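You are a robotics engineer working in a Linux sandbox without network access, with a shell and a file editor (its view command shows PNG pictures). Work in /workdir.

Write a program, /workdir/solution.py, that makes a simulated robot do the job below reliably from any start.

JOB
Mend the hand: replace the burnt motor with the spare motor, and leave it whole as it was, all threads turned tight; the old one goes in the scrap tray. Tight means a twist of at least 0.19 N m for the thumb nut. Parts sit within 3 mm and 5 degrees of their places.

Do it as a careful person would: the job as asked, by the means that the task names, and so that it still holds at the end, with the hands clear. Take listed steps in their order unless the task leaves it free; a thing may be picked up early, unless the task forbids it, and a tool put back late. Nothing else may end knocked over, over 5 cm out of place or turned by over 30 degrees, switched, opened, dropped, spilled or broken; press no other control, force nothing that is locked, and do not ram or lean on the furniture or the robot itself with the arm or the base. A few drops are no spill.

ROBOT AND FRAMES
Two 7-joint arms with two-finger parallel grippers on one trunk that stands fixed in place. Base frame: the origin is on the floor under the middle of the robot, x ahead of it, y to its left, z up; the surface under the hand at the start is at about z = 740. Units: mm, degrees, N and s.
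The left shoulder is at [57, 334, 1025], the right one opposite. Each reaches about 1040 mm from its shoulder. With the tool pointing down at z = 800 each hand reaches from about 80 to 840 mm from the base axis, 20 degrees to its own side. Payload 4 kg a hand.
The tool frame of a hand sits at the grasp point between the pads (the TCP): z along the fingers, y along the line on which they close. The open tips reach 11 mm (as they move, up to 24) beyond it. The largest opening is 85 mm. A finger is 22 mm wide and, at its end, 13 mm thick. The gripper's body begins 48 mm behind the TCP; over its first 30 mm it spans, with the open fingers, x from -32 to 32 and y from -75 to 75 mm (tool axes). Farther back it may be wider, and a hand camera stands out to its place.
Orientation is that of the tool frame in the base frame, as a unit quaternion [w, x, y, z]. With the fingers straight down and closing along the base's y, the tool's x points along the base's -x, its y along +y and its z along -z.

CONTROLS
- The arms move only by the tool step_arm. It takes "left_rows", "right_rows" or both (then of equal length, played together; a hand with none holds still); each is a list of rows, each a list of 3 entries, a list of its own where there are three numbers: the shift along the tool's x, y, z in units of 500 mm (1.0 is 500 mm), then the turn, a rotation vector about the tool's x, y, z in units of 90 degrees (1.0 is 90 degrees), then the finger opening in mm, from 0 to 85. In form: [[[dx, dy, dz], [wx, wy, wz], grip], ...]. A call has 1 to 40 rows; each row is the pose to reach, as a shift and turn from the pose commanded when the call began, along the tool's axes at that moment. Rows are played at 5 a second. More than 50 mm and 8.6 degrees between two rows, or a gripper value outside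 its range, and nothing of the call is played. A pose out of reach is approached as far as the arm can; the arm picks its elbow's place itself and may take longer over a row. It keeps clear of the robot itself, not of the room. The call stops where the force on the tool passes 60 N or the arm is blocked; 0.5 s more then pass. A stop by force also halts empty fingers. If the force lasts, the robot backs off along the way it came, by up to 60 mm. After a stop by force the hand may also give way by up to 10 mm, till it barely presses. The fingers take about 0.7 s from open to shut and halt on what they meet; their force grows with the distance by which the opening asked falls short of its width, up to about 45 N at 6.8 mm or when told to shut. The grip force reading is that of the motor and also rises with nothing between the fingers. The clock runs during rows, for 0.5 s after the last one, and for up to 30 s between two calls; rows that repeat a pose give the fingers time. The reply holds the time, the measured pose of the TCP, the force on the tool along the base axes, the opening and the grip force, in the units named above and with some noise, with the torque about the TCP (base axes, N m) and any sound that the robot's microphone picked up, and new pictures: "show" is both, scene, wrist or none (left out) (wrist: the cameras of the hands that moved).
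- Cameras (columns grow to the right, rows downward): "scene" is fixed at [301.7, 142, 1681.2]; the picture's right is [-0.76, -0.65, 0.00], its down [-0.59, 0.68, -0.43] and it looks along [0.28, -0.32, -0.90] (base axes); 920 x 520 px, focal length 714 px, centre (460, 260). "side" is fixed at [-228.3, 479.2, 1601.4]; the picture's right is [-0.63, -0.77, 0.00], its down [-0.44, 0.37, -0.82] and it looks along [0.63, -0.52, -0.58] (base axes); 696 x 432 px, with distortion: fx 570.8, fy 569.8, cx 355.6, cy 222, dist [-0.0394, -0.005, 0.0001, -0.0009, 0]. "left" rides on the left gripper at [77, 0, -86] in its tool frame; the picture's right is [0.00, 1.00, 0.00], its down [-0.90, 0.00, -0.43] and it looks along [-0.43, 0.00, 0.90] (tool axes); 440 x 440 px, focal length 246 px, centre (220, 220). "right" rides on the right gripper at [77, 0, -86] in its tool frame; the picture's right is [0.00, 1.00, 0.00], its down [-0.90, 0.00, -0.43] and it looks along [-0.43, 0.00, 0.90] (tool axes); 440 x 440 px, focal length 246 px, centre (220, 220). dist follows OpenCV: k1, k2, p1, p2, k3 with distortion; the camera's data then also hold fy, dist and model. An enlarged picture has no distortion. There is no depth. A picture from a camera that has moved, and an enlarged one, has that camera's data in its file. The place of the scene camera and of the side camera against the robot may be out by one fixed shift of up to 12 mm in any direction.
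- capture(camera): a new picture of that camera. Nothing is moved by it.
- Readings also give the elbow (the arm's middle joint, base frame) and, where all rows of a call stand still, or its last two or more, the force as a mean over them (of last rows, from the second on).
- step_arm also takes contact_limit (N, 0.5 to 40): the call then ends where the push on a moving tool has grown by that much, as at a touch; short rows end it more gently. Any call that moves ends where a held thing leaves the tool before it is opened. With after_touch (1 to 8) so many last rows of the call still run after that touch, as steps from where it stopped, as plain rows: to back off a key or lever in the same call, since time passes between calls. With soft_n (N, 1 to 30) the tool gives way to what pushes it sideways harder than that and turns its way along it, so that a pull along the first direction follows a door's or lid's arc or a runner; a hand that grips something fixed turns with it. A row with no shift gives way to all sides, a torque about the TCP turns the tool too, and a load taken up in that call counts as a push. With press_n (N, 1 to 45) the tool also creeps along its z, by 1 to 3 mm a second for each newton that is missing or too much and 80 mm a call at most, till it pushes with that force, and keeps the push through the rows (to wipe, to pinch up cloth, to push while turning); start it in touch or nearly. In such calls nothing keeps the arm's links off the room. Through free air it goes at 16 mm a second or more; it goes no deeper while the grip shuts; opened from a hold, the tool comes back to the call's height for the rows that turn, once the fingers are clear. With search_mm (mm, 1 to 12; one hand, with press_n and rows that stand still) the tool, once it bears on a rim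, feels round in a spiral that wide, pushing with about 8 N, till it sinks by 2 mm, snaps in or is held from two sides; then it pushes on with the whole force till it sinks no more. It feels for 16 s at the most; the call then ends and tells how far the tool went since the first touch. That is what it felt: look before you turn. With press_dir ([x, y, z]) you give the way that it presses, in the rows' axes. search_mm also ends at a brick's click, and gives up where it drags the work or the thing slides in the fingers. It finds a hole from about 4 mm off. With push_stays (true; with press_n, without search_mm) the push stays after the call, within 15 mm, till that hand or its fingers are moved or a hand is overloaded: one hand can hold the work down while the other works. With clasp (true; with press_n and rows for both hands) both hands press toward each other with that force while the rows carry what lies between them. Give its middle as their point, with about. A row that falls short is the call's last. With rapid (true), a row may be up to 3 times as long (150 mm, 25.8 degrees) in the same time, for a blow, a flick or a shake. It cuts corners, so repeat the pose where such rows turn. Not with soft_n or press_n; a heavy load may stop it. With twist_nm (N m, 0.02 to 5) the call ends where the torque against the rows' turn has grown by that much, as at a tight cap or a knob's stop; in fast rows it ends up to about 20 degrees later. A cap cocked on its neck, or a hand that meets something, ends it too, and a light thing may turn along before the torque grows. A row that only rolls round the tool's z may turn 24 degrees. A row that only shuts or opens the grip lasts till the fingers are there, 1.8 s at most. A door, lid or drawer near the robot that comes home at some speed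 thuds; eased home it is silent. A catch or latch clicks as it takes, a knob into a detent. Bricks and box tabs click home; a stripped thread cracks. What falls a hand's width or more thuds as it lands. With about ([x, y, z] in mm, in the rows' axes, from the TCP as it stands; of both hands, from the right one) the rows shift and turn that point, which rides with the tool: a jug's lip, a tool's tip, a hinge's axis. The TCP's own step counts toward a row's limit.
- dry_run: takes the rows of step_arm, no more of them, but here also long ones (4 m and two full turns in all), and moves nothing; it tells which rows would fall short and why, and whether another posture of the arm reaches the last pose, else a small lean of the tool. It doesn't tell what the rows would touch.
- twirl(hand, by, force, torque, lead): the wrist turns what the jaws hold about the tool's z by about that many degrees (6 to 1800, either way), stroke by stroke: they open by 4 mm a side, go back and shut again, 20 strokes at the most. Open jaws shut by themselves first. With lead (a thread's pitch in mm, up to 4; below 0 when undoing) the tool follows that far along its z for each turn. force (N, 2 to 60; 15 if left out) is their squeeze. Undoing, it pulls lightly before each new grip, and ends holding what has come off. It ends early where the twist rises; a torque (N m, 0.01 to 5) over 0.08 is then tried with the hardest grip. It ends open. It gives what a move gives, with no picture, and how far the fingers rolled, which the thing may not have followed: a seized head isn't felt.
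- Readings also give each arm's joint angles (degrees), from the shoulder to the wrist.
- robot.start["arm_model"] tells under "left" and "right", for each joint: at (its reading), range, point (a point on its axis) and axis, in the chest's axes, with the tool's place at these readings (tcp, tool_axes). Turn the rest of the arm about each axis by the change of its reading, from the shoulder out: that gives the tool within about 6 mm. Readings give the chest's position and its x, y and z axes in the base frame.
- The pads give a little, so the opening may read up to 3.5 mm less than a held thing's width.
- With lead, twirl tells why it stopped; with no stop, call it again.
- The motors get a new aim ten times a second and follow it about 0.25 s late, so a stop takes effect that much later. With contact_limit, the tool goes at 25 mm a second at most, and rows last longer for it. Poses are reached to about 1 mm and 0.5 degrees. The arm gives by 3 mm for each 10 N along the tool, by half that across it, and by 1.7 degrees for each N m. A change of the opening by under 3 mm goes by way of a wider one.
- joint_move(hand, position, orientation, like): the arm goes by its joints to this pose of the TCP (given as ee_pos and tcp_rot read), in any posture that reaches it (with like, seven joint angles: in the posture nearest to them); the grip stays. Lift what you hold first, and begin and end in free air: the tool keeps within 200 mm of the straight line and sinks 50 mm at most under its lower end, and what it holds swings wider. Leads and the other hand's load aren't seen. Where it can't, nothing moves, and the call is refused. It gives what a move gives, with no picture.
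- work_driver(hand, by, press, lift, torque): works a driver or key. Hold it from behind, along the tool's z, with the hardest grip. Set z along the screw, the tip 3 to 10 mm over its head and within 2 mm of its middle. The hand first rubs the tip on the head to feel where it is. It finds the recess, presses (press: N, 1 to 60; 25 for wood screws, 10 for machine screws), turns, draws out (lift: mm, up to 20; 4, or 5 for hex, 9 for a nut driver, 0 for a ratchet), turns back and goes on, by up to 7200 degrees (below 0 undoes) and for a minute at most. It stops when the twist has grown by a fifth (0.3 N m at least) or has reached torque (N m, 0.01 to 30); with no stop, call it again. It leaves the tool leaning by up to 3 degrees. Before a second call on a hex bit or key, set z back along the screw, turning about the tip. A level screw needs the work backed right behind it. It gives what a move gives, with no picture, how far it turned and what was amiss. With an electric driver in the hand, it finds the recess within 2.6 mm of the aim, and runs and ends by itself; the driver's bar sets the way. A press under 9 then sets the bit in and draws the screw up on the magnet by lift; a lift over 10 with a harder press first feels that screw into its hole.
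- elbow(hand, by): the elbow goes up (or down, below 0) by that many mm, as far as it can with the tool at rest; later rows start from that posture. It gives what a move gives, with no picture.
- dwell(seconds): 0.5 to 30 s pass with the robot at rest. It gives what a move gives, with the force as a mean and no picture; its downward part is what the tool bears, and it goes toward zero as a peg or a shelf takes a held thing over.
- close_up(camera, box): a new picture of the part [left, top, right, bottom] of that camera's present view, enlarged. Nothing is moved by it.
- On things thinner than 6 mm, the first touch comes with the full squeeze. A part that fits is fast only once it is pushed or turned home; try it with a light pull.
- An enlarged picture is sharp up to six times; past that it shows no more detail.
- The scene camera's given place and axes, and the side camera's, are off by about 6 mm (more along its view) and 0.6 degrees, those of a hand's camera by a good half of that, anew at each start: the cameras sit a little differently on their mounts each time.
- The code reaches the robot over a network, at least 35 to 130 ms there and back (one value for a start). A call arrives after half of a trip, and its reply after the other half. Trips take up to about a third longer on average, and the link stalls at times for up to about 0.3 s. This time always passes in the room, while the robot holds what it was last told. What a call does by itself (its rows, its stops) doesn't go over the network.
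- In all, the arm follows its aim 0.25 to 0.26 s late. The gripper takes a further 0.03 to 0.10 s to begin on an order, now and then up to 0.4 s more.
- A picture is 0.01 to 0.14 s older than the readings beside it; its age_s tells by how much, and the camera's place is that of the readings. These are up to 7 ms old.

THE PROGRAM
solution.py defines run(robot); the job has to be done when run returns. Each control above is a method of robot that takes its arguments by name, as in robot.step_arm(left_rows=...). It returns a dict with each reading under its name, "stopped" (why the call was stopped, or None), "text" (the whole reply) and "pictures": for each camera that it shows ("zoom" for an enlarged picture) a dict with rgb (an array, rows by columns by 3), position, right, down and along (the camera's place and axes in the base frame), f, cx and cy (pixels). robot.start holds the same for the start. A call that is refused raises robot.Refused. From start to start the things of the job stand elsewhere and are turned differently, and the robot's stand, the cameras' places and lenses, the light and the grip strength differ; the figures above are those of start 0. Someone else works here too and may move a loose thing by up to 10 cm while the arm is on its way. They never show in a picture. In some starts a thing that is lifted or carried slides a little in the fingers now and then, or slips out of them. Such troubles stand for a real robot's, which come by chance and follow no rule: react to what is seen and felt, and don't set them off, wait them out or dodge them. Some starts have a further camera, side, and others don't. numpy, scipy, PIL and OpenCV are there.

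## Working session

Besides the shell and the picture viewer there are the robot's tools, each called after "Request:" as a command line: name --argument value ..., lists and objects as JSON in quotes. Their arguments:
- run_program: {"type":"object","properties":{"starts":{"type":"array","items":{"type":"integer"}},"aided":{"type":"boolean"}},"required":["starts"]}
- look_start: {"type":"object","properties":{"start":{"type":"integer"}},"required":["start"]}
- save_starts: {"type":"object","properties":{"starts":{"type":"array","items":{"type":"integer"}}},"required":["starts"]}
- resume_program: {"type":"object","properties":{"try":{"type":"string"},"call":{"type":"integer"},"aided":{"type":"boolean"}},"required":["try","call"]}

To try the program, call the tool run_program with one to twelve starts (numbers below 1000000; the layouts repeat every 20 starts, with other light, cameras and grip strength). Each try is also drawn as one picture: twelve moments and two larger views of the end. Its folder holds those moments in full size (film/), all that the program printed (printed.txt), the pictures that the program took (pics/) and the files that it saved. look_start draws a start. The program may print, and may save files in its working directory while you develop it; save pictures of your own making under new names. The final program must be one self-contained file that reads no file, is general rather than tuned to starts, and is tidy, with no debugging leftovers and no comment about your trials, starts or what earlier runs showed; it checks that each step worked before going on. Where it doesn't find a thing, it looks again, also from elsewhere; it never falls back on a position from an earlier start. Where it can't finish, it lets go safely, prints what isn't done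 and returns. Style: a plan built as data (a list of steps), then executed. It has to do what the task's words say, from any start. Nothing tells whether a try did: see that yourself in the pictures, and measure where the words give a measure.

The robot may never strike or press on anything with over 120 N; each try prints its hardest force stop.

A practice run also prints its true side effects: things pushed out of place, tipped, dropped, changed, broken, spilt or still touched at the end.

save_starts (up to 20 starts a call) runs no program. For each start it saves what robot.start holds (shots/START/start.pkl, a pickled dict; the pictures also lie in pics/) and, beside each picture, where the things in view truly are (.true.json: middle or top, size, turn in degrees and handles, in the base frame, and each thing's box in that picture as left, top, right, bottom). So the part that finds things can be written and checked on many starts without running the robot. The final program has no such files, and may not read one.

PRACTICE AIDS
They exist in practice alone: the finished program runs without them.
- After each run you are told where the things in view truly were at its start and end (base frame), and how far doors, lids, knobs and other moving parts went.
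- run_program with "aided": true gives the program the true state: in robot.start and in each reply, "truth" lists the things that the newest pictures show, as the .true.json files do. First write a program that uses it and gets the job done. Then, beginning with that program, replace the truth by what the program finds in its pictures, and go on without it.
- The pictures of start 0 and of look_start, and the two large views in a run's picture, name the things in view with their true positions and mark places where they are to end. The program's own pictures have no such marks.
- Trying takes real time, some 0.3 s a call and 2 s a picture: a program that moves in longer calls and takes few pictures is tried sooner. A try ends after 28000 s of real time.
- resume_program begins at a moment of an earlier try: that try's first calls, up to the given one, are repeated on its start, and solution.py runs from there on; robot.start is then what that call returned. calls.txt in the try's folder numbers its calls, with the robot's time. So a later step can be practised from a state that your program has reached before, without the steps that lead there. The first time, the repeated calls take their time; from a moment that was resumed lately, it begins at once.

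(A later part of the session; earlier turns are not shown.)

```bash
cd /workdir/dev; cat mk.sh; ./mk.sh; cp prog.py ../solution.py; wc ../solution.py; ls /workdir /workdir/dev
```

```text
#!/bin/bash
# mk.sh [last] [try step] : builds prog.py (clean) and a development solution.py
cd /workdir/dev; cat src/[0-9]_*.py > prog.py
python3 - "$@" <<'P'
import sys,pickle,zlib,base64,os
a=sys.argv[1:]; last=int(a[0]) if a else 99; res=None
if len(a)>2:
    st=pickle.load(open(f'/workdir/runs/{a[1]}/dev.pkl','rb'))['states'][int(a[2])]; res=base64.b64encode(zlib.compress(pickle.dumps(st))).decode(); print('resume at call',st['n'])
x=open(os.environ['X']).read() if os.environ.get('X') else ''
open('/workdir/solution.py','w').write(open('prog.py').read()+open('tail.py').read()+f'LAST={last}\nRESUME={res!r}\n'+x)
P
 1579  8837 73119 ../solution.py
/workdir:
__pycache__
dev
dump.py
pics
runs
shots
solution.py
start0

/workdir/dev:
base.py
ctx.sh
ed.py
fits.py
mk.sh
mont.py
prog.py
src
src_bak1
src_bak2
t10.py
t11.py
t2.py
t3.py
t4.py
t5.py
t6.py
t7.py
t8.py
t9.py
t_cal.py
t_col.py
t_cov.py
tail.py
v.py
vis.py
```

```bash
cd /workdir; sed -n 1,420p solution.py
```

```text
"""Mend the robot hand: swap its burnt motor for the spare and close it up again.

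Units are mm, degrees, N and N m. The frame of every part has its origin in the middle of the
part's underside, with z up and x along its length.
"""
import contextlib
import functools
import itertools
from dataclasses import dataclass, replace
from typing import Callable

import cv2
import numpy as np
from scipy.optimize import least_squares, minimize
from scipy.spatial import ConvexHull
from scipy.spatial.transform import Rotation

UP = np.array([0.0, 0.0, 1.0])


class Trouble(Exception):
    """An action did not have the effect that it should have had."""


# ------------------------------------------------------------------------------------ geometry

def turn(vector):
    return Rotation.from_rotvec(vector, degrees=True).as_matrix()


def rotvec(matrix):
    return Rotation.from_matrix(matrix).as_rotvec(degrees=True)


def spin(angle):
    return turn([0, 0, angle])


def wrap(angle, period=360.0):
    return (angle + period / 2) % period - period / 2


def norm(vector):
    return np.linalg.norm(vector, axis=-1)


def unit(vector):
    return vector / np.maximum(norm(vector), 1e-9)[..., None]


def bearing(vector):
    return np.degrees(np.arctan2(vector[1], vector[0]))


def swing(start, end):
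    """The shortest rotation vector that takes one direction to another."""
    axis = np.cross(start, end)
    return unit(axis) * np.degrees(np.arctan2(norm(axis), start @ end))


def down(yaw, pitch=0.0):
    """The tool pointing down; at yaw 0 its camera is on the robot's side."""
    return spin(yaw) @ np.diag([-1.0, 1.0, -1.0]) @ turn([0, pitch, 0])


class Pose:
    """A rigid frame with origin p and axes R."""

    def __init__(self, p=(0, 0, 0), R=None):
        self.p = np.array(p, float)
        self.R = np.eye(3) if R is None else R

    def __matmul__(self, other):
        return Pose(self.at(other.p), self.R @ other.R)

    def at(self, points):
        return np.asarray(points, float) @ self.R.T + self.p

    def local(self, points):
        return (np.asarray(points, float) - self.p) @ self.R

    def inverse(self):
        return Pose(-self.R.T @ self.p, self.R.T)

    def nudged(self, change):
        """Moved by a shift and a rotation vector in its own axes."""
        return self @ Pose(change[:3], turn(change[3:]))

    def spun(self, angle):
        return Pose(self.p, self.R @ spin(angle))

    def raised(self, height):
        return Pose(self.p + UP * height, self.R)

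    @property
    def yaw(self):
        return bearing(self.R[:, 0])

    @property
    def lean(self):
        """The angle between its z and the vertical, whichever way z points."""
        return np.degrees(np.arccos(min(1.0, abs(self.R[2, 2]))))


def box(xs, ys, zs):
    return np.array(list(itertools.product(xs, ys, zs)), float)


def drum(radius, *heights):
    angles = np.radians(np.arange(0, 360, 22.5))
    return np.array([[radius * np.cos(a), radius * np.sin(a), z] for z in heights for a in angles])


def skin(corners, spacing):
    """Points all over the faces of an axis-parallel box."""
    low, high = corners.min(0), corners.max(0)
    points = box(*[np.linspace(a, b, int((b - a) / spacing) + 2) for a, b in zip(low, high)])
    return points[np.any((points == low) | (points == high), axis=1)]


class Solid:
    """A convex obstacle."""

    def __init__(self, corners):
        self.faces = np.unique(ConvexHull(corners).equations.round(4), axis=0)

    def gaps(self, points):
        return np.max(points @ self.faces[:, :3].T + self.faces[:, 3], axis=-1)


def clearance(points, solids):
    return min((solid.gaps(points).min() for solid in solids), default=np.inf)


# -------------------------------------------------------------------------------------- vision

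# Ranges of hue, saturation and brightness, against the grey of the surroundings.
COLOURS = {
    "brass": [((31, 62), (0.38, 1), (0.25, 9)), ((39, 80), (0.14, 1), (1.3, 9))],
    "orange": [((8, 30), (0.5, 1), (0.25, 9))],
    "brown": [((5, 34), (0.3, 1), (0.12, 1.3))],
    "red": [((343, 368), (0.42, 1), (0.25, 9))],
    "blue": [((205, 245), (0.38, 1), (0.2, 9))],
    "cream": [((12, 55), (0.07, 0.22), (1.1, 9))],
    "black": [((0, 360), (0, 0.4), (0, 0.58))],
    "table": [((0, 360), (0, 0.07), (0.68, 1.32))],
}


def sample(image, pixels):
    """The image at any array of pixel positions; zero outside it."""
    flat = pixels.reshape(-1, 2).astype(np.float32)
    padded = np.vstack([flat, np.zeros((-len(flat) % 512, 2), np.float32)]).reshape(-1, 512, 2)
    values = cv2.remap(image, padded, None, cv2.INTER_LINEAR).reshape((-1,) + image.shape[2:])
    return values[:len(flat)].reshape(pixels.shape[:-1] + image.shape[2:])


class View:
    """A picture together with the camera that took it."""

    def __init__(self, picture, mount_error=np.zeros(6)):
        self.rgb = np.asarray(picture["rgb"], np.float32)
        self.size = np.array(self.rgb.shape[1::-1])
        self.focal = float(picture["f"])
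        self.centre = np.array([picture["cx"], picture["cy"]], float) - 0.5
        axes = np.column_stack([picture["right"], picture["down"], picture["along"]])
        self.stated = Pose(picture["position"], Rotation.from_matrix(axes).as_matrix())
        self.eye = self.stated.nudged(mount_error)
        self.gradients = {}
        smooth = cv2.GaussianBlur(self.rgb, (0, 0), 0.8)
        most, least = smooth.max(2), smooth.min(2)
        grey = smooth[(least > 60) & (most < 240) & (least > 0.67 * most)]
        self.balanced = smooth / (np.median(grey, axis=0) if len(grey) > 500 else np.float32(128))
        self.hsv = cv2.cvtColor(self.balanced, cv2.COLOR_RGB2HSV)

    def project(self, points):
        local = self.eye.local(points)
        return self.centre + self.focal * local[..., :2] / np.maximum(local[..., 2:], 1.0)

    def ground(self, pixel, height):
        """Where the ray through a pixel comes down to that height."""
        ray = self.eye.R @ np.append((pixel - self.centre) / self.focal, 1.0)
        return self.eye.p + ray * (height - self.eye.p[2]) / min(ray[2], -1e-3)

    def scale(self, point):
        """Pixels for each mm at that point."""
        return self.focal / max(self.eye.local(point)[2], 1.0)

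    def inside(self, pixels, margin=4):
        return np.all((pixels >= margin) & (pixels < self.size - margin), axis=-1)

    def mask(self, colour, faint=False):
        """Where the colour shows; with faint, also where glare or shadow has washed it out."""
        hue, s, v = np.moveaxis(self.hsv, 2, 0)
        ranges = COLOURS[colour]
        if faint:
            ranges = [(hues, (0.1, 1), (0, 9)) if saturations[0] else (hues, (0, 1), (0, 0.75))
                      for hues, saturations, _ in ranges]
        return np.any([((hue - h0) % 360 <= h1 - h0) & (s >= s0) & (s <= s1) & (v >= v0) & (v <= v1)
                       for (h0, h1), (s0, s1), (v0, v1) in ranges], axis=0).astype(np.uint8)

    def share(self, colour, points):
        """The share of these points that show the colour, however faintly."""
        glare = (self.rgb[..., :2].min(2) > 248) & (colour == "brass")
        return float(np.mean(sample(self.mask(colour, faint=True) | glare, self.project(points))))

    def blobs(self, colour, height):
        """Patches of a colour as (place at that height, area in mm^2, mask)."""
        count, labels, stats, middles = cv2.connectedComponentsWithStats(self.mask(colour))
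        found = []
        for k in range(1, count):
            if stats[k, cv2.CC_STAT_AREA] >= 12:
                place = self.ground(middles[k], height)
                area = stats[k, cv2.CC_STAT_AREA] / self.scale(place) ** 2
                found.append((place, area, labels == k))
        return found

    def gradient(self, blur):
        if blur not in self.gradients:
            image = cv2.GaussianBlur(np.log(self.rgb + 25), (0, 0), blur)
            self.gradients[blur] = [cv2.Sobel(image, cv2.CV_32F, 1 - k, k, scale=0.31 * blur)
                                    for k in (0, 1)]
        return self.gradients[blur]

    def contrast(self, pixels, normals, blur):
        """How strong an edge there is at these pixels, across these normals."""
        across, along = (sample(image, pixels) for image in self.gradient(blur))
        return np.sqrt(np.mean((across * normals[..., :1] + along * normals[..., 1:]) ** 2, -1))

    def outline(self, model, pose):
        """The model's edge points, with their pixels and their normals in the picture."""
        edges = model(pose.local(self.eye.p))
        pixels = self.project(pose.at(edges[:, :3]))
        tangents = unit(self.project(pose.at(edges[:, :3] + 0.1 * edges[:, 3:])) - pixels)
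        return edges[:, :3], pixels, tangents[:, ::-1] * [1, -1]


def fit_silhouette(view, weights, corners, guesses, step, rise=0):
    """Slide and spin a convex shape till it covers the most weight; with rise, also lift it."""
    weights = weights.astype(np.float32)
    steps = [step, step, 15.0] + [rise] * bool(rise)

    def moved(guess, x):
        nearer = unit(view.eye.p - guess.p) * x[3:].sum()
        return Pose(guess.p + [x[0], x[1], 0] + nearer, spin(x[2]) @ guess.R)

    def loss(x, guess):
        pixels = np.clip(view.project(moved(guess, x).at(corners)), -2000, 2000)
        cover = np.zeros(weights.shape, np.uint8)
        cv2.fillConvexPoly(cover, cv2.convexHull((pixels * 16).astype(np.int32)), 1, shift=4)
        return -cv2.mean(weights, cover)[0] * cv2.countNonZero(cover)

    start = np.zeros(len(steps))
    simplex = np.vstack([start, np.diag(steps)])
    options = dict(initial_simplex=simplex, xatol=0.3, fatol=3, maxfev=150)
    fits = [(minimize(loss, start, args=(guess,), method="Nelder-Mead", options=options), guess)
            for guess in guesses]
    best, guess = min(fits, key=lambda fit: fit[0].fun)
    return moved(guess, best.x), -best.fun / max(1, np.sum(weights > 0))


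def slide_to_edges(view, model, pose, reach):
    """Shift a pose on its level to where its outline meets the most contrast."""
    scale = view.scale(pose.p)
    blur = max(1.0, round(0.6 * scale) / 2)
    steps = np.arange(-reach * scale, reach * scale + 1, 1.3 * blur)
    shifts = np.stack(np.meshgrid(steps, steps), -1).reshape(-1, 1, 2)
    points, pixels, normals = view.outline(model, pose)
    thin = slice(None, None, len(points) // 100 + 1)
    contrast = view.contrast(pixels[thin] + shifts, normals[thin], blur)
    scores = np.mean(contrast / (contrast + 0.15), axis=1)
    middle = pose.at(points.mean(0))
    place = view.ground(view.project(middle) + shifts[np.argmax(scores), 0], middle[2])
    return scores.max(), Pose(pose.p + place - middle, pose.R)


def fit_edges(view, model, pose, spread):
    """Fit a pose to the picture's edges; returns it with the share of the outline that agrees.

    spread tells how far each of the three shifts and three turns can be expected to be off.
    """
    spread = np.maximum(np.array(spread, float), 1e-3)
    scale, change = view.scale(pose.p), np.zeros(6)
    for reach in (1.2, 0.8, 0.5, 0.4):
        points, pixels, normals = view.outline(model, pose.nudged(change))
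        shown = view.inside(pixels)
        if shown.sum() < 12:
            return pose, 0.0
        points, pixels, normals = points[shown], pixels[shown], normals[shown]
        offsets = np.linspace(-1, 1, 25) * max(reach * scale, 2.0)
        profile = view.contrast(pixels[:, None] + offsets[:, None] * normals[:, None],
                                normals[:, None], 1.2)
        inner = profile[:, 1:-1]
        peaks = inner * (inner >= profile[:, :-2]) * (inner > profile[:, 2:])
        k = np.argmax(peaks * np.exp(-(offsets[1:-1] / offsets[-1]) ** 2), axis=1)
        rows = np.arange(len(k))
        before, peak, after = profile[rows, k], peaks[rows, k], profile[rows, k + 2]
        fine = np.clip((before - after) / np.minimum(2 * (before - 2 * peak + after), -1e-9), -1, 1)
        targets = pixels + (offsets[k + 1] + fine * (offsets[1] - offsets[0]))[:, None] * normals
        trust = (peak > 0.025) * peak / (peak + 0.1)

        def misses(x):
            return np.sum((view.project(pose.nudged(x).at(points)) - targets) * normals, 1) / scale

        for _ in range(3):
            miss = misses(change)
            slopes = np.column_stack([(misses(change + 1e-3 * e) - miss) / 1e-3 for e in np.eye(6)])
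            weights = trust / 0.09 / (1 + (miss / (0.4 * reach)) ** 2)
            change = change - np.linalg.solve(
                slopes.T @ (slopes * weights[:, None]) + np.diag(spread ** -2),
                slopes.T @ (weights * miss) + change / spread ** 2)
    agrees = np.abs(misses(change)) < max(0.25, 1.0 / scale)
    return pose.nudged(change), float(np.sum(agrees * np.minimum(2 * trust, 1)) / len(shown))


# ---------------------------------------------------------------- what the things look like
# An edge model gives, for a camera at `eye`, points on the visible edges and their tangents.

def ring(radius, height, count, middle=(0, 0)):
    angles = np.arange(count) * 2 * np.pi / count
    c, s, zero = np.cos(angles), np.sin(angles), np.zeros(count)
    return np.column_stack([middle[0] + radius * c, middle[1] + radius * s, zero + height,
                            -s, c, zero])


def near_side(edges, eye):
    outward = edges[:, [4, 3]] * [1, -1]
    return edges[np.sum(outward * unit(eye - edges[:, :3])[:, :2], axis=1) > 0.25]


def line(start, end, count):
    start, end = np.array(start, float), np.array(end, float)
    points = np.linspace(start, end, count + 2)[1:-1]
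    return np.hstack([points, np.tile(unit(end - start), (count, 1))])


def rectangle(half_length, half_width, height, counts):
    a, b = half_length, half_width
    return np.vstack([line([-a, s * b, height], [a, s * b, height], counts[0]) for s in (1, -1)]
                     + [line([s * a, -b, height], [s * a, b, height], counts[1]) for s in (1, -1)])


def nut_edges(eye):
    return np.vstack([ring(11.3, 14, 60), ring(3.4, 14, 24), near_side(ring(11.4, 4, 60), eye)])


def inverted_nut_edges(eye):
    return np.vstack([ring(11.3, 10, 60), ring(7.7, 14, 40), ring(3.4, 14, 24),
                      near_side(ring(11.4, 0, 60), eye)])


def teeth(height):
    return np.vstack([line(spin(tooth + 7.8 * s) @ [11.0, 0, height],
                           spin(tooth + 2.3 * s) @ [13.1, 0, height], 2)
                      for tooth in np.arange(2.6, 360, 20) for s in (1, -1)])


def gear_edges(eye):
    return np.vstack([ring(6.9, 12, 40), ring(3.3, 12, 24), teeth(8)])


def inverted_gear_edges(eye):
    return np.vstack([ring(3.3, 12, 24), teeth(12)])


def motor_edges(eye):
    edges = [rectangle(16.7, 8.9, 37.7, (20, 12)), ring(1.13, 38.3, 8, (-13, 5.5)),
             ring(1.13, 38.3, 8, (-13, -5.5)), ring(1.8, 47, 10, (9, 0))]
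    end = 16.7 * np.sign(eye[0])
    if abs(eye[0]) > 28:
        edges += [line([end, y, 18], [end, y, 38], 8) for y in (8.9, -8.9)]
        edges += [line([end, -8.9, 0.3], [end, 8.9, 0.3], 10)]
    return np.vstack(edges)


def guard_edges(eye):
    end = 18 * np.sign(eye[0])
    return np.vstack([rectangle(17.56, 6.7, 21.3, (16, 10)), rectangle(61, 42, 4, (20, 20)),
                      line([end, -6, 4], [end, 6, 4], 10),
                      ring(3.5, 4, 10, (49, 0)), ring(3.5, 4, 10, (-49, 0))])


def hull_edges(pieces):
    """An edge model of convex pieces: their outlines and the creases that face the camera."""
    edges, normals, solids = [], [], [Solid(piece) for piece in pieces]
    for piece in pieces:
        hull = ConvexHull(piece)
        for (face, k), other in np.ndenumerate(hull.neighbors):
            pair = hull.equations[[face, other], :3]
            if face < other and pair[0] @ pair[1] < 0.99:
                start, end = piece[np.delete(hull.simplices[face], k)]
                edges.append(line(start, end, int(norm(end - start) / 2) + 1))
                normals += [pair] * len(edges[-1])
    edges, normals = np.vstack(edges), np.array(normals)
    crease = np.sum(normals[:, 0] * normals[:, 1], axis=1) < 0.5

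    def model(eye):
        towards = unit(eye - edges[:, :3])
        facing = np.sum(np.sum(normals * towards[:, None], axis=2) > 0, axis=1)
        rays = edges[:, :3] + np.arange(1, 30, 2)[:, None, None] * towards
        hidden = np.any([solid.gaps(rays).min(0) < -0.1 for solid in solids], axis=0)
        return edges[((facing == 1) | (facing == 2) & crease) & ~hidden]

    return model


@dataclass(frozen=True)
class Kind:
    """One sort of loose part, in one of the postures in which it can rest."""
    colour: str
    edges: Callable
    body: np.ndarray        # corners of the coloured body
    bulk: tuple             # corners of the convex pieces that it is made of, the main one first
    marks: tuple            # (colour, points) by which it is recognised
    symmetry: float         # the turn after which it looks the same
    grips: tuple            # (tool yaw, width between the pads); the first two suit its seat
    grip_height: float      # of the point on its axis that the pads take
    grip_depth: float       # how far the finger tips go past that point
    engagement: float       # how far it is lowered onto or into its seat
    righted: tuple = None   # if toppled: what a quarter turn makes of it, and that kind's frame
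```

```bash
cd /workdir; sed -n 420,830p solution.py
```

```text
    righted: tuple = None   # if toppled: what a quarter turn makes of it, and that kind's frame

    @property
    def radius(self):
        return max(norm(piece[:, :2]).max() for piece in self.bulk)

    @property
    def height(self):
        return max(piece[:, 2].max() for piece in self.bulk)

    def points(self):
        """Points all over the boxes round its pieces."""
        return np.vstack([skin(piece, 10) for piece in self.bulk])


def motor_kind(colour):
    body, shaft = box((-17, 17), (-9, 9), (0, 38)), drum(2.5, 38, 47) + [9, 0, 0]
    marks = ((colour, box((0, 4, 9, 14), (-6.5, 6.5), (38,))),
             ("brass", drum(1, 44, 46) + [9, 0, 0]))
    return Kind(colour, motor_edges, body, (body, shaft), marks, 360,
                ((180, 18), (0, 18), (90, 34), (270, 34)), 30, 6, 16)


def toppled(kind, yaw=0):
    """The kind after a fall by a quarter turn, with what was its top towards +x."""
    R = turn([0, 90, 0]) @ spin(yaw)
    x, y, _ = R @ kind.bulk[0].mean(0)
    frame = Pose([-x, -y, -(np.vstack(kind.bulk) @ R[2]).min()], R)
    bulk = tuple(frame.at(piece) for piece in kind.bulk)
    middle, (length, width, _) = bulk[0].mean(0), np.ptp(np.vstack(bulk), axis=0)
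    marks = [(kind.colour, (bulk[0] + middle) / 2)]
    marks += [(colour, frame.at(points)) for colour, points in kind.marks[1:]]
    grips = ((180, width), (0, width), (90, length), (270, length))
    return Kind(kind.colour, hull_edges(bulk), frame.at(kind.body), bulk, tuple(marks), 360,
                grips, middle[2] + 1, 6, 0, (kind, frame))


def disc_postures(kind, inverted_edges):
    edgewise = toppled(kind)
    inverted = replace(toppled(edgewise), edges=inverted_edges, symmetry=kind.symmetry,
                       grips=kind.grips)
    return [kind, edgewise, inverted]


def motor_postures(kind):
    return [kind] + [toppled(kind, yaw) for yaw in (0, 90, 180, 270)]


NUT_PIECES = (drum(11.4, 4, 14), drum(7.7, 0, 4))
NUT = Kind("brass", nut_edges, np.vstack(NUT_PIECES), NUT_PIECES, (("brass", drum(7, 14)),), 0,
           tuple((yaw, 22.6) for yaw in range(0, 360, 30)), 9, 6, 12)
GEAR_PIECES = (drum(12.7, 0, 8), drum(6.9, 8, 12))
GEAR = Kind("orange", gear_edges, np.vstack(GEAR_PIECES), GEAR_PIECES, (("orange", drum(5, 12)),),
            20, tuple((yaw, 24.5) for yaw in (180, 0, 60, 120, 240, 300)), 4.5, 3, 10)
HANDLE = box((-18, 18), (-7, 7), (4, 22))
GUARD = Kind("black", guard_edges, HANDLE, (HANDLE, box((-61, 61), (-42, 42), (0, 4))),
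             (("black", box((-12, -4, 4, 12), (-3, 3), (22,))),), 180,
             ((180, 14), (0, 14), (90, 36), (270, 36)), 14, 7, 16)
GOOD_MOTOR, BURNT_MOTOR = motor_kind("blue"), motor_kind("brown")
POSTURES = {kinds[0].colour: kinds for kinds in (
    disc_postures(NUT, inverted_nut_edges), disc_postures(GEAR, inverted_gear_edges), [GUARD],
    motor_postures(GOOD_MOTOR), motor_postures(BURNT_MOTOR))}

# The hand on its stand, from the table under the middle of its guard, x towards its fingers.
STUD_X, NUT_Z, GUARD_Z, GEAR_Z, MOTOR_Z, MOTOR_X, MOTOR_Y, SHAFT_X = 49, 91, 87, 72, 34, -7, 24, 9
HAND_PIECES = (
    box((-123, 62), (-55, 55), (0, 8)), box((-61, 59), (-42, 42), (0, 50)),     # base plate, palm
    box((39, 59), (-42, 42), (0, 87)), box((-61, -37), (-33, 33), (0, 87)),     # the guard's posts
    box((-118, -61), (-32, 32), (0, 72)), box((59, 167), (-42, 42), (0, 75)),   # wrist, fingers
    box((-24, 22), (40, 96), (0, 62)),                                          # thumb
    drum(13, 0, 83) + [26, 24, 0], drum(13, 0, 83) + [26, -24, 0],              # driven gears
    box((46, 52), (-3, 3), (0, 103)), box((-52, -46), (-3, 3), (0, 103)))       # studs
THREAD_PITCH, THREAD_LENGTH = 1.0, 6.0
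TRAY = box((-60, 60), (-45, 45), (0, 26))
TRAY_PIECES = [box((-60, 60), (-45, 45), (0, 4))] + [wall for s in (1, -1) for wall in (
    box((-60, 60), (41 * s, 45 * s), (0, 26)), box((56 * s, 60 * s), (-45, 45), (0, 26)))]
CARD_FACE = np.vstack([box((-210, 210), (-96,), (0,)), box((-210, 210), (0,), (265,))])
CARD = np.vstack([CARD_FACE, box((-210, 210), (96,), (0,))])


def match(view, kind, guesses, reach, spread):
    """The best fit of a part near the guessed poses, or None if the picture doesn't show it."""
    slid = sorted((slide_to_edges(view, kind.edges, guess, reach) for guess in guesses),
                  key=lambda result: -result[0])
    fits = [fit_edges(view, kind.edges, pose, spread) for _, pose in slid[:3]]
    fits = [(pose, agreement) for pose, agreement in fits if agreement > 0.38
            and all(view.share(colour, pose.at(points)) > 0.4 for colour, points in kind.marks)]
    return max(fits, key=lambda fit: fit[1])[0] if fits else None


def recognise(view, colour, mask, level, perched):
    """(kind, pose) for each posture in which a part could give this patch, the likeliest first.

    The part rests on that level or, if perched, somewhere near it and perhaps askew.
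    """
    pixel, fits = np.argwhere(mask).mean(0)[::-1], []
    tilts = [(0, 0, 0)] + [(18, 0, 0), (-18, 0, 0), (0, 18, 0), (0, -18, 0)] * perched
    for kind in POSTURES[colour]:
        middle = Pose(kind.body.mean(0))
        x, y, _ = view.ground(pixel, level + middle.p[2])
        yaws = (0, 60, 120) if kind.symmetry > 90 else (0,)
        guesses = [Pose([x, y, level], spin(yaw)) for yaw in yaws]
        pose, _ = fit_silhouette(view, 1.6 * mask - 0.6, kind.body, guesses, 4, 30 * perched)
        spins = {0: (0,), 20: range(0, 20, 4)}.get(
            kind.symmetry, [a + b for a in range(0, kind.symmetry, 180) for b in (-6, -3, 0, 3, 6)])
        guesses = [pose.spun(a) @ middle.nudged((0, 0, 0) + tilt) @ middle.inverse()
                   for a in spins for tilt in tilts]
        pose = match(view, kind, guesses, 4, leeway(kind, perched))
        if pose:
            pose, agreement = fit_edges(view, kind.edges, pose, leeway(kind, perched))
            edges = len(view.outline(kind.edges, pose)[0])
            fits.append(((agreement - 0.35) * np.sqrt(edges), kind, pose))
    return [(kind, pose) for _, kind, pose in sorted(fits, key=lambda fit: -fit[0])]


def leeway(kind, perched):
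    """How far a resting part's three shifts and three turns may be from what is expected."""
    return ((3, 3, 6, 5, 5) if perched else (3, 3, 0.3, 0, 0)) + (5 * bool(kind.symmetry),)


def nut_pair(view, table):
    """The undersides of two nuts that have the guard's handle between them, or None."""
    nuts = [place for place, area, _ in view.blobs("brass", table + NUT_Z + 11) if 200 < area < 900]
    for a, b in itertools.combinations(nuts, 2):
        handle = (a + b) / 2 + np.outer(np.linspace(-0.12, 0.12, 7), b - a) + 4 * UP
        if abs(norm(b - a) - 2 * STUD_X) < 10 and view.share("black", handle) > 0.6:
            return np.array([a, b]) - 11 * UP
    return None


def find_card(view, table):
    """The pose of the instruction card and its area in the picture, or (None, 0)."""
    cream = cv2.morphologyEx(view.mask("cream"), cv2.MORPH_OPEN, np.ones((3, 3), np.uint8))
    if cream.sum() < 1200:
        return None, 0
    place = view.ground(np.median(np.argwhere(cream), axis=0)[::-1], table + 100)
    facing = bearing(place - view.eye.p) - 90
    guesses = [Pose([place[0], place[1], table], spin(facing + a)).nudged([along, 60, 0, 0, 0, 0])
               for a in (-60, -30, 0, 30, 60) for along in (-100, 100)]
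    weights = cream.astype(float) - bare_table(view)
    pose, cover = fit_silhouette(view, weights, CARD_FACE, guesses, 40)
    return (pose, int(cream.sum())) if cover > 0.5 else (None, 0)


def bare_table(view):
    """The mask of the large smooth patches that have the table's colour."""
    across, along = view.gradient(2.0)
    rough = np.hypot(across.mean(2), along.mean(2)) > 0.035
    smooth = cv2.erode(view.mask("table") * ~rough, np.ones((3, 3), np.uint8))
    _, labels, stats, _ = cv2.connectedComponentsWithStats(smooth, connectivity=4)
    return smooth * (stats[labels, cv2.CC_STAT_AREA] > 2500)


# ------------------------------------------------------------------------------------- the arm

TIP = 24                # the nearly shut finger tips reach this far beyond the TCP
WRIST = 310             # from the TCP back to the wrist
REACH = 722             # from the shoulder to the wrist
TRUNK = 240             # the wrist stays this far from the robot's axis
ROLL_RANGE = 165        # of the wrist, either way
GRIPPER_BODY = np.vstack([
    skin(box((-38, 38), (-75, 75), (-85, -48)), 12),        # knuckles
    skin(box((38, 105), (-26, 26), (-112, -65)), 12),       # camera
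    skin(box((-75, 105), (-50, 50), (-200, -100)), 20),     # housing
    skin(box((-50, 50), (-50, 50), (-360, -200)), 30)])     # wrist


@functools.lru_cache
def gripper_points(opening):
    """Points all over the hand, in its tool frame."""
    half, tip = opening / 2, np.interp(opening, (28, 45, 85), (TIP, 22, 11))
    finger = np.vstack([skin(box((-11, 11), (half, half + 13), (tip - 38, tip)), 5),
                        skin(box((-20, 20), (half, half + 33), (-48, tip - 37)), 7)])
    return np.vstack([finger, finger * [1, -1, 1], GRIPPER_BODY])


def route(start, goal, step, roll=None):
    """Poses from start to goal, in rows that the arm accepts; roll picks the way round."""
    tip = swing(start.R[:, 2], goal.R[:, 2])
    if roll is None:
        roll = rotvec((turn(tip) @ start.R).T @ goal.R)[2]
    count = int(np.ceil(max(1, norm(goal.p - start.p) / step, np.hypot(norm(tip), roll) / 8)))
    return [Pose(start.p + (goal.p - start.p) * t, turn(tip * t) @ start.R @ spin(roll * t))
            for t in np.arange(1, count + 1) / count]


class Arm:
    """One arm with its camera. `pose` is where it is, `aim` where it was told to be."""

    def __init__(self, robot, side):
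        self.robot, self.side = robot, side
        model = robot.start["arm_model"][side]
        self.sense = np.sign(np.dot(model["axis"][6], model["tool_axes"][2]))
        self.shoulder_sense = np.sign(model["axis"][0][2])
        chest = Pose(robot.start["chest position"], np.array(robot.start["chest axes"]).T)
        self.shoulder = chest.at(model["point"][1])
        self.read(robot.start)
        self.grip = min(85.0, self.width)
        self.take_pose_as_aim()
        self.camera = View(robot.start["pictures"][side])
        self.mount = self.pose.inverse() @ self.camera.stated
        self.mount_error = np.zeros(6)
        self.barred = []        # places that the wrist has failed to reach

    def read(self, reply):
        w, x, y, z = reply[self.side + "_tcp_rot"]
        self.pose = Pose(reply[self.side + "_ee_pos"], Rotation.from_quat([x, y, z, w]).as_matrix())
        self.width = reply[self.side + "_width"]
        self.joints = reply[self.side + "_joint angles"]
        joint = self.sense * self.joints[6]
        self.wrist = joint + wrap(self.wrist_at(self.pose) - joint)
        self.force = np.array(reply[self.side + "_contact_force"])
        self.torque = np.array(reply[self.side + "_torque"])
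        self.stopped = reply["stopped"]

    def take_pose_as_aim(self):
        self.aim, self.readings = self.pose, 1

    def reaches(self, pose):
        wrist = pose.at([0, 0, -WRIST])
        return (270 < norm(wrist - self.shoulder) < REACH and norm(wrist[:2]) > TRUNK
                and all(norm((wrist - other)[:2]) > 50 or pose.lean < 5 for other in self.barred))

    def wrist_at(self, pose):
        """The last joint's angle at a pose, with the elbow straight up."""
        upright = turn(swing(pose.R[:, 2], -UP)) @ pose.R
        return wrap(bearing(pose.at([0, 0, -WRIST]) - self.shoulder) - bearing(upright[:, 0]))

    def slanted(self, point, yaw, lean):
        """The axes of the tool over a point, with its wrist leaning back towards the shoulder."""
        return turn(lean * np.cross(UP, unit((self.shoulder - point) * [1, 1, 0]))) @ down(yaw)

    def untwist(self):
        """If the shoulder is turned half round, swing it into its plain posture."""
        if abs(self.joints[0]) > 100:
            reach = self.shoulder_sense * bearing(self.pose.at([0, 0, -WRIST]) - self.shoulder)
            x, y, z, w = Rotation.from_matrix(self.pose.R).as_quat()
            self.read(self.robot.joint_move(
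                hand=self.side, position=list(self.pose.p), orientation=[w, x, y, z],
                like=[reach, 15, 0, 80, 0, 85, self.sense * self.wrist]))
            self.take_pose_as_aim()

    def roll_to(self, pose):
        """The roll that takes the tool to a pose without winding the wrist past its range."""
        roll = rotvec((turn(swing(self.aim.R[:, 2], pose.R[:, 2])) @ self.aim.R).T @ pose.R)[2]
        return roll + 360 * round((self.wrist_at(pose) - self.wrist - roll) / 360)

    def send(self, rows, end, options):
        start = self.aim
        self.read(self.robot.step_arm(**{self.side + "_rows": rows}, **options))
        self.grip = rows[-1][2]
        miss, twist = self.pose.p - end.p, rotvec(self.pose.R @ end.R.T)
        if self.stopped or "press_n" in options or norm(miss) > 6 or norm(twist) > 2:
            self.take_pose_as_aim()
        elif norm(end.p - start.p) > 5 and norm(self.force) < 2.5:
            # Rows count from an aim that is never reported: the mean of the readings tracks it.
            self.readings = min(self.readings + 1, 6)
            self.aim = Pose(end.p + miss / self.readings, turn(twist / self.readings) @ end.R)
        else:
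            self.aim = end

    def play(self, poses, grip=None, **options):
        """Go through the poses; returns whether it got through them without a stop."""
        grip = self.grip if grip is None else grip
        while poses:
            poses = route(self.aim, poses[0], 45) + poses[1:]
            steps = [self.aim.inverse() @ pose for pose in poses[:40]]
            steps = list(itertools.takewhile(lambda s: norm(rotvec(s.R)) < 170, steps)) or steps[:1]
            rows = [[list(s.p / 500), list(rotvec(s.R) / 90), grip] for s in steps]
            self.send(rows, poses[len(steps) - 1], options)
            if self.stopped:
                return False
            poses = poses[len(steps):]
        return True

    def move(self, goal, grip=None, step=40, **options):
        return self.play(route(self.aim, goal, step), grip, **options)

    def jaws(self, opening):
        self.play([self.aim], opening)

    def roll(self, angle, advance=0.0, step=23.0, **options):
        """Turn about the tool's z while advancing along it; returns how far it turned."""
        count, before = int(np.ceil(abs(angle) / step)), self.wrist
        rows = [[[0, 0, advance * t / 500], [0, 0, angle * t / 90], self.grip]
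                for t in np.arange(1, count + 1) / count]
        self.send(rows, self.aim @ Pose(UP * advance, spin(angle)), options)
        return self.wrist - before

    def picture(self):
        return View(self.robot.capture(camera=self.side)["pictures"][self.side], self.mount_error)

    def close_up(self, point, radius):
        """An enlarged picture of what lies within that radius of a point."""
        self.camera.eye = (self.pose @ self.mount).nudged(self.mount_error)
        size = self.camera.size
        half = np.clip(radius * self.camera.scale(point), size.min() / 12 + 1, size.min() / 2 - 1)
        middle = np.clip(self.camera.project(point), half, size - half)
        corners = [int(v) for v in np.concatenate([middle - int(half), middle + int(half)])]
        reply = self.robot.close_up(camera=self.side, box=corners)
        return View(reply["pictures"]["zoom"], self.mount_error)


# ------------------------------------------------------------- the bench and getting about on it

TABLE_Z = 740           # roughly; it is measured along with the camera
HEADROOM = 58           # above the table, what travels passes over any loose thing
LOOKOUT = 335           # the height above the table from which the bench is surveyed
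MAP_REACH, CELL = 400, 5        # of the map of bare table


@dataclass
class Part:
    name: str
    kind: Kind
    seat: Pose = None       # its place in the hand
    pose: Pose = None       # where it was last known to be
    lost: bool = False      # whether it has left that place unseen
    perched: bool = False   # whether it has come to rest on something other than the table

    @property
    def on_seat(self):
        """Whether it is on or just above its seat."""
        return not (self.lost or self.kind.righted) and norm((self.pose.p - self.seat.p)[:2]) < 4

    def solids(self):
        return [Solid(self.pose.at(piece)) for piece in self.kind.bulk]


@dataclass
class Grasp:
    tool: Pose              # in the part's frame
    width: float
    awkwardness: float
    turned: Pose = None     # if it serves to right a toppled part: the righted frame in the tool


def grasps(kind):
    """All the ways to take a part; those from above and in the middle have no awkwardness."""
    pitches, asides = (0, 10, -10, 20, -20, 32, -32, 45, -45), (0, 4, -4, 8, -8)
    for (k, (yaw, width)), pitch, aside, depth in itertools.product(
            enumerate(kind.grips), pitches, asides, (1.0, 0.5)):
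        R = down(yaw, pitch)
        across = np.vstack(kind.bulk) @ R[:, 1]
        shift = [aside, (across.min() + across.max()) / 2, depth * kind.grip_depth - TIP]
        tool = Pose(UP * kind.grip_height + R @ shift, R)
        yield Grasp(tool, width, abs(pitch) / 15 + abs(aside) / 4 + 2 * (1 - depth)
                    + 0.7 * (k >= 2 and kind is not NUT) + 2 * bool(kind.righted))
    if kind.righted:
        yield from turning_grasps(kind)


def turning_grasps(kind):
    """Slanted grasps whose finger tips just clear the table before and after a quarter turn."""
    far_side = np.vstack(kind.bulk)[:, 0].min()
    for R in (down(0, 58), down(0, 52), down(180, -32), down(180, -38)):
        tips = np.array([far_side + 1.2 - 11 * R[2, 2], 0, 1.2 - 11 * R[0, 2]])
        tool = Pose(tips - TIP * R[:, 2], R)
        if (tips - kind.bulk[0].mean(0)) @ R[:, 2] > 0:
            righted = tool.inverse() @ kind.righted[1]
            for yaw in range(0, 360, 20 if kind.symmetry < 360 else 360):
                yield Grasp(Pose(R=spin(yaw)) @ tool, kind.grips[0][1], 0, righted)


class Bench:
    """What is known of the bench, and the moves that rest on that knowledge."""

    def __init__(self, robot):
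        self.robot = robot
        self.arms = [Arm(robot, side) for side in ("left", "right")]
        self.arm = self.arms[0]     # the one that does the work
        self.views = self.nuts = None       # from the survey
        self.table = TABLE_Z
        self.hand = None            # the frame of the hand under repair
        self.fixed = []             # obstacles that stay where they are
        self.card = self.tray = None
        self.parts = {}
        self.room = None            # how much bare table there is round each cell of the map
        self.load = self.hold = self.hold_width = None      # the held part and its pose in the tool
        self.missed = []            # tool poses at which a grasp has failed

    def placed(self, ignored):
        """The parts that rest in known places."""
        return [part for part in self.parts.values()
                if part.pose and not part.lost and part is not ignored and part is not self.load]

    def obstacles(self, ignored=None):
        tray = [Solid(self.tray.at(piece)) for piece in TRAY_PIECES if self.tray]
        parts = [solid for part in self.placed(ignored) for solid in part.solids()]
        return self.fixed + tray + parts

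    def suits(self, pose, opening, solids, margin):
        """Whether the tool can stand at this pose, clear of the table and of the obstacles."""
        if not self.arm.reaches(pose) or abs(self.arm.wrist_at(pose)) > ROLL_RANGE:
            return False
        points = pose.at(gripper_points(round(opening)))
        return points[:, 2].min() > self.table + 0.5 and clearance(points, solids) > margin

    def load_points(self):
        if self.load is None:
            return np.zeros((0, 3))
        return self.hold.at(self.load.kind.points())

    def check_hold(self):
        arm = self.arm
        if self.load and (arm.width < self.hold_width - 3 or "left the tool" in str(arm.stopped)):
            part, self.load = self.load, None
            part.pose, part.lost = arm.pose @ self.hold, True
            raise Trouble(f"the {part.name} slipped out of the fingers")

    def travel(self, goal, opening=None):
```

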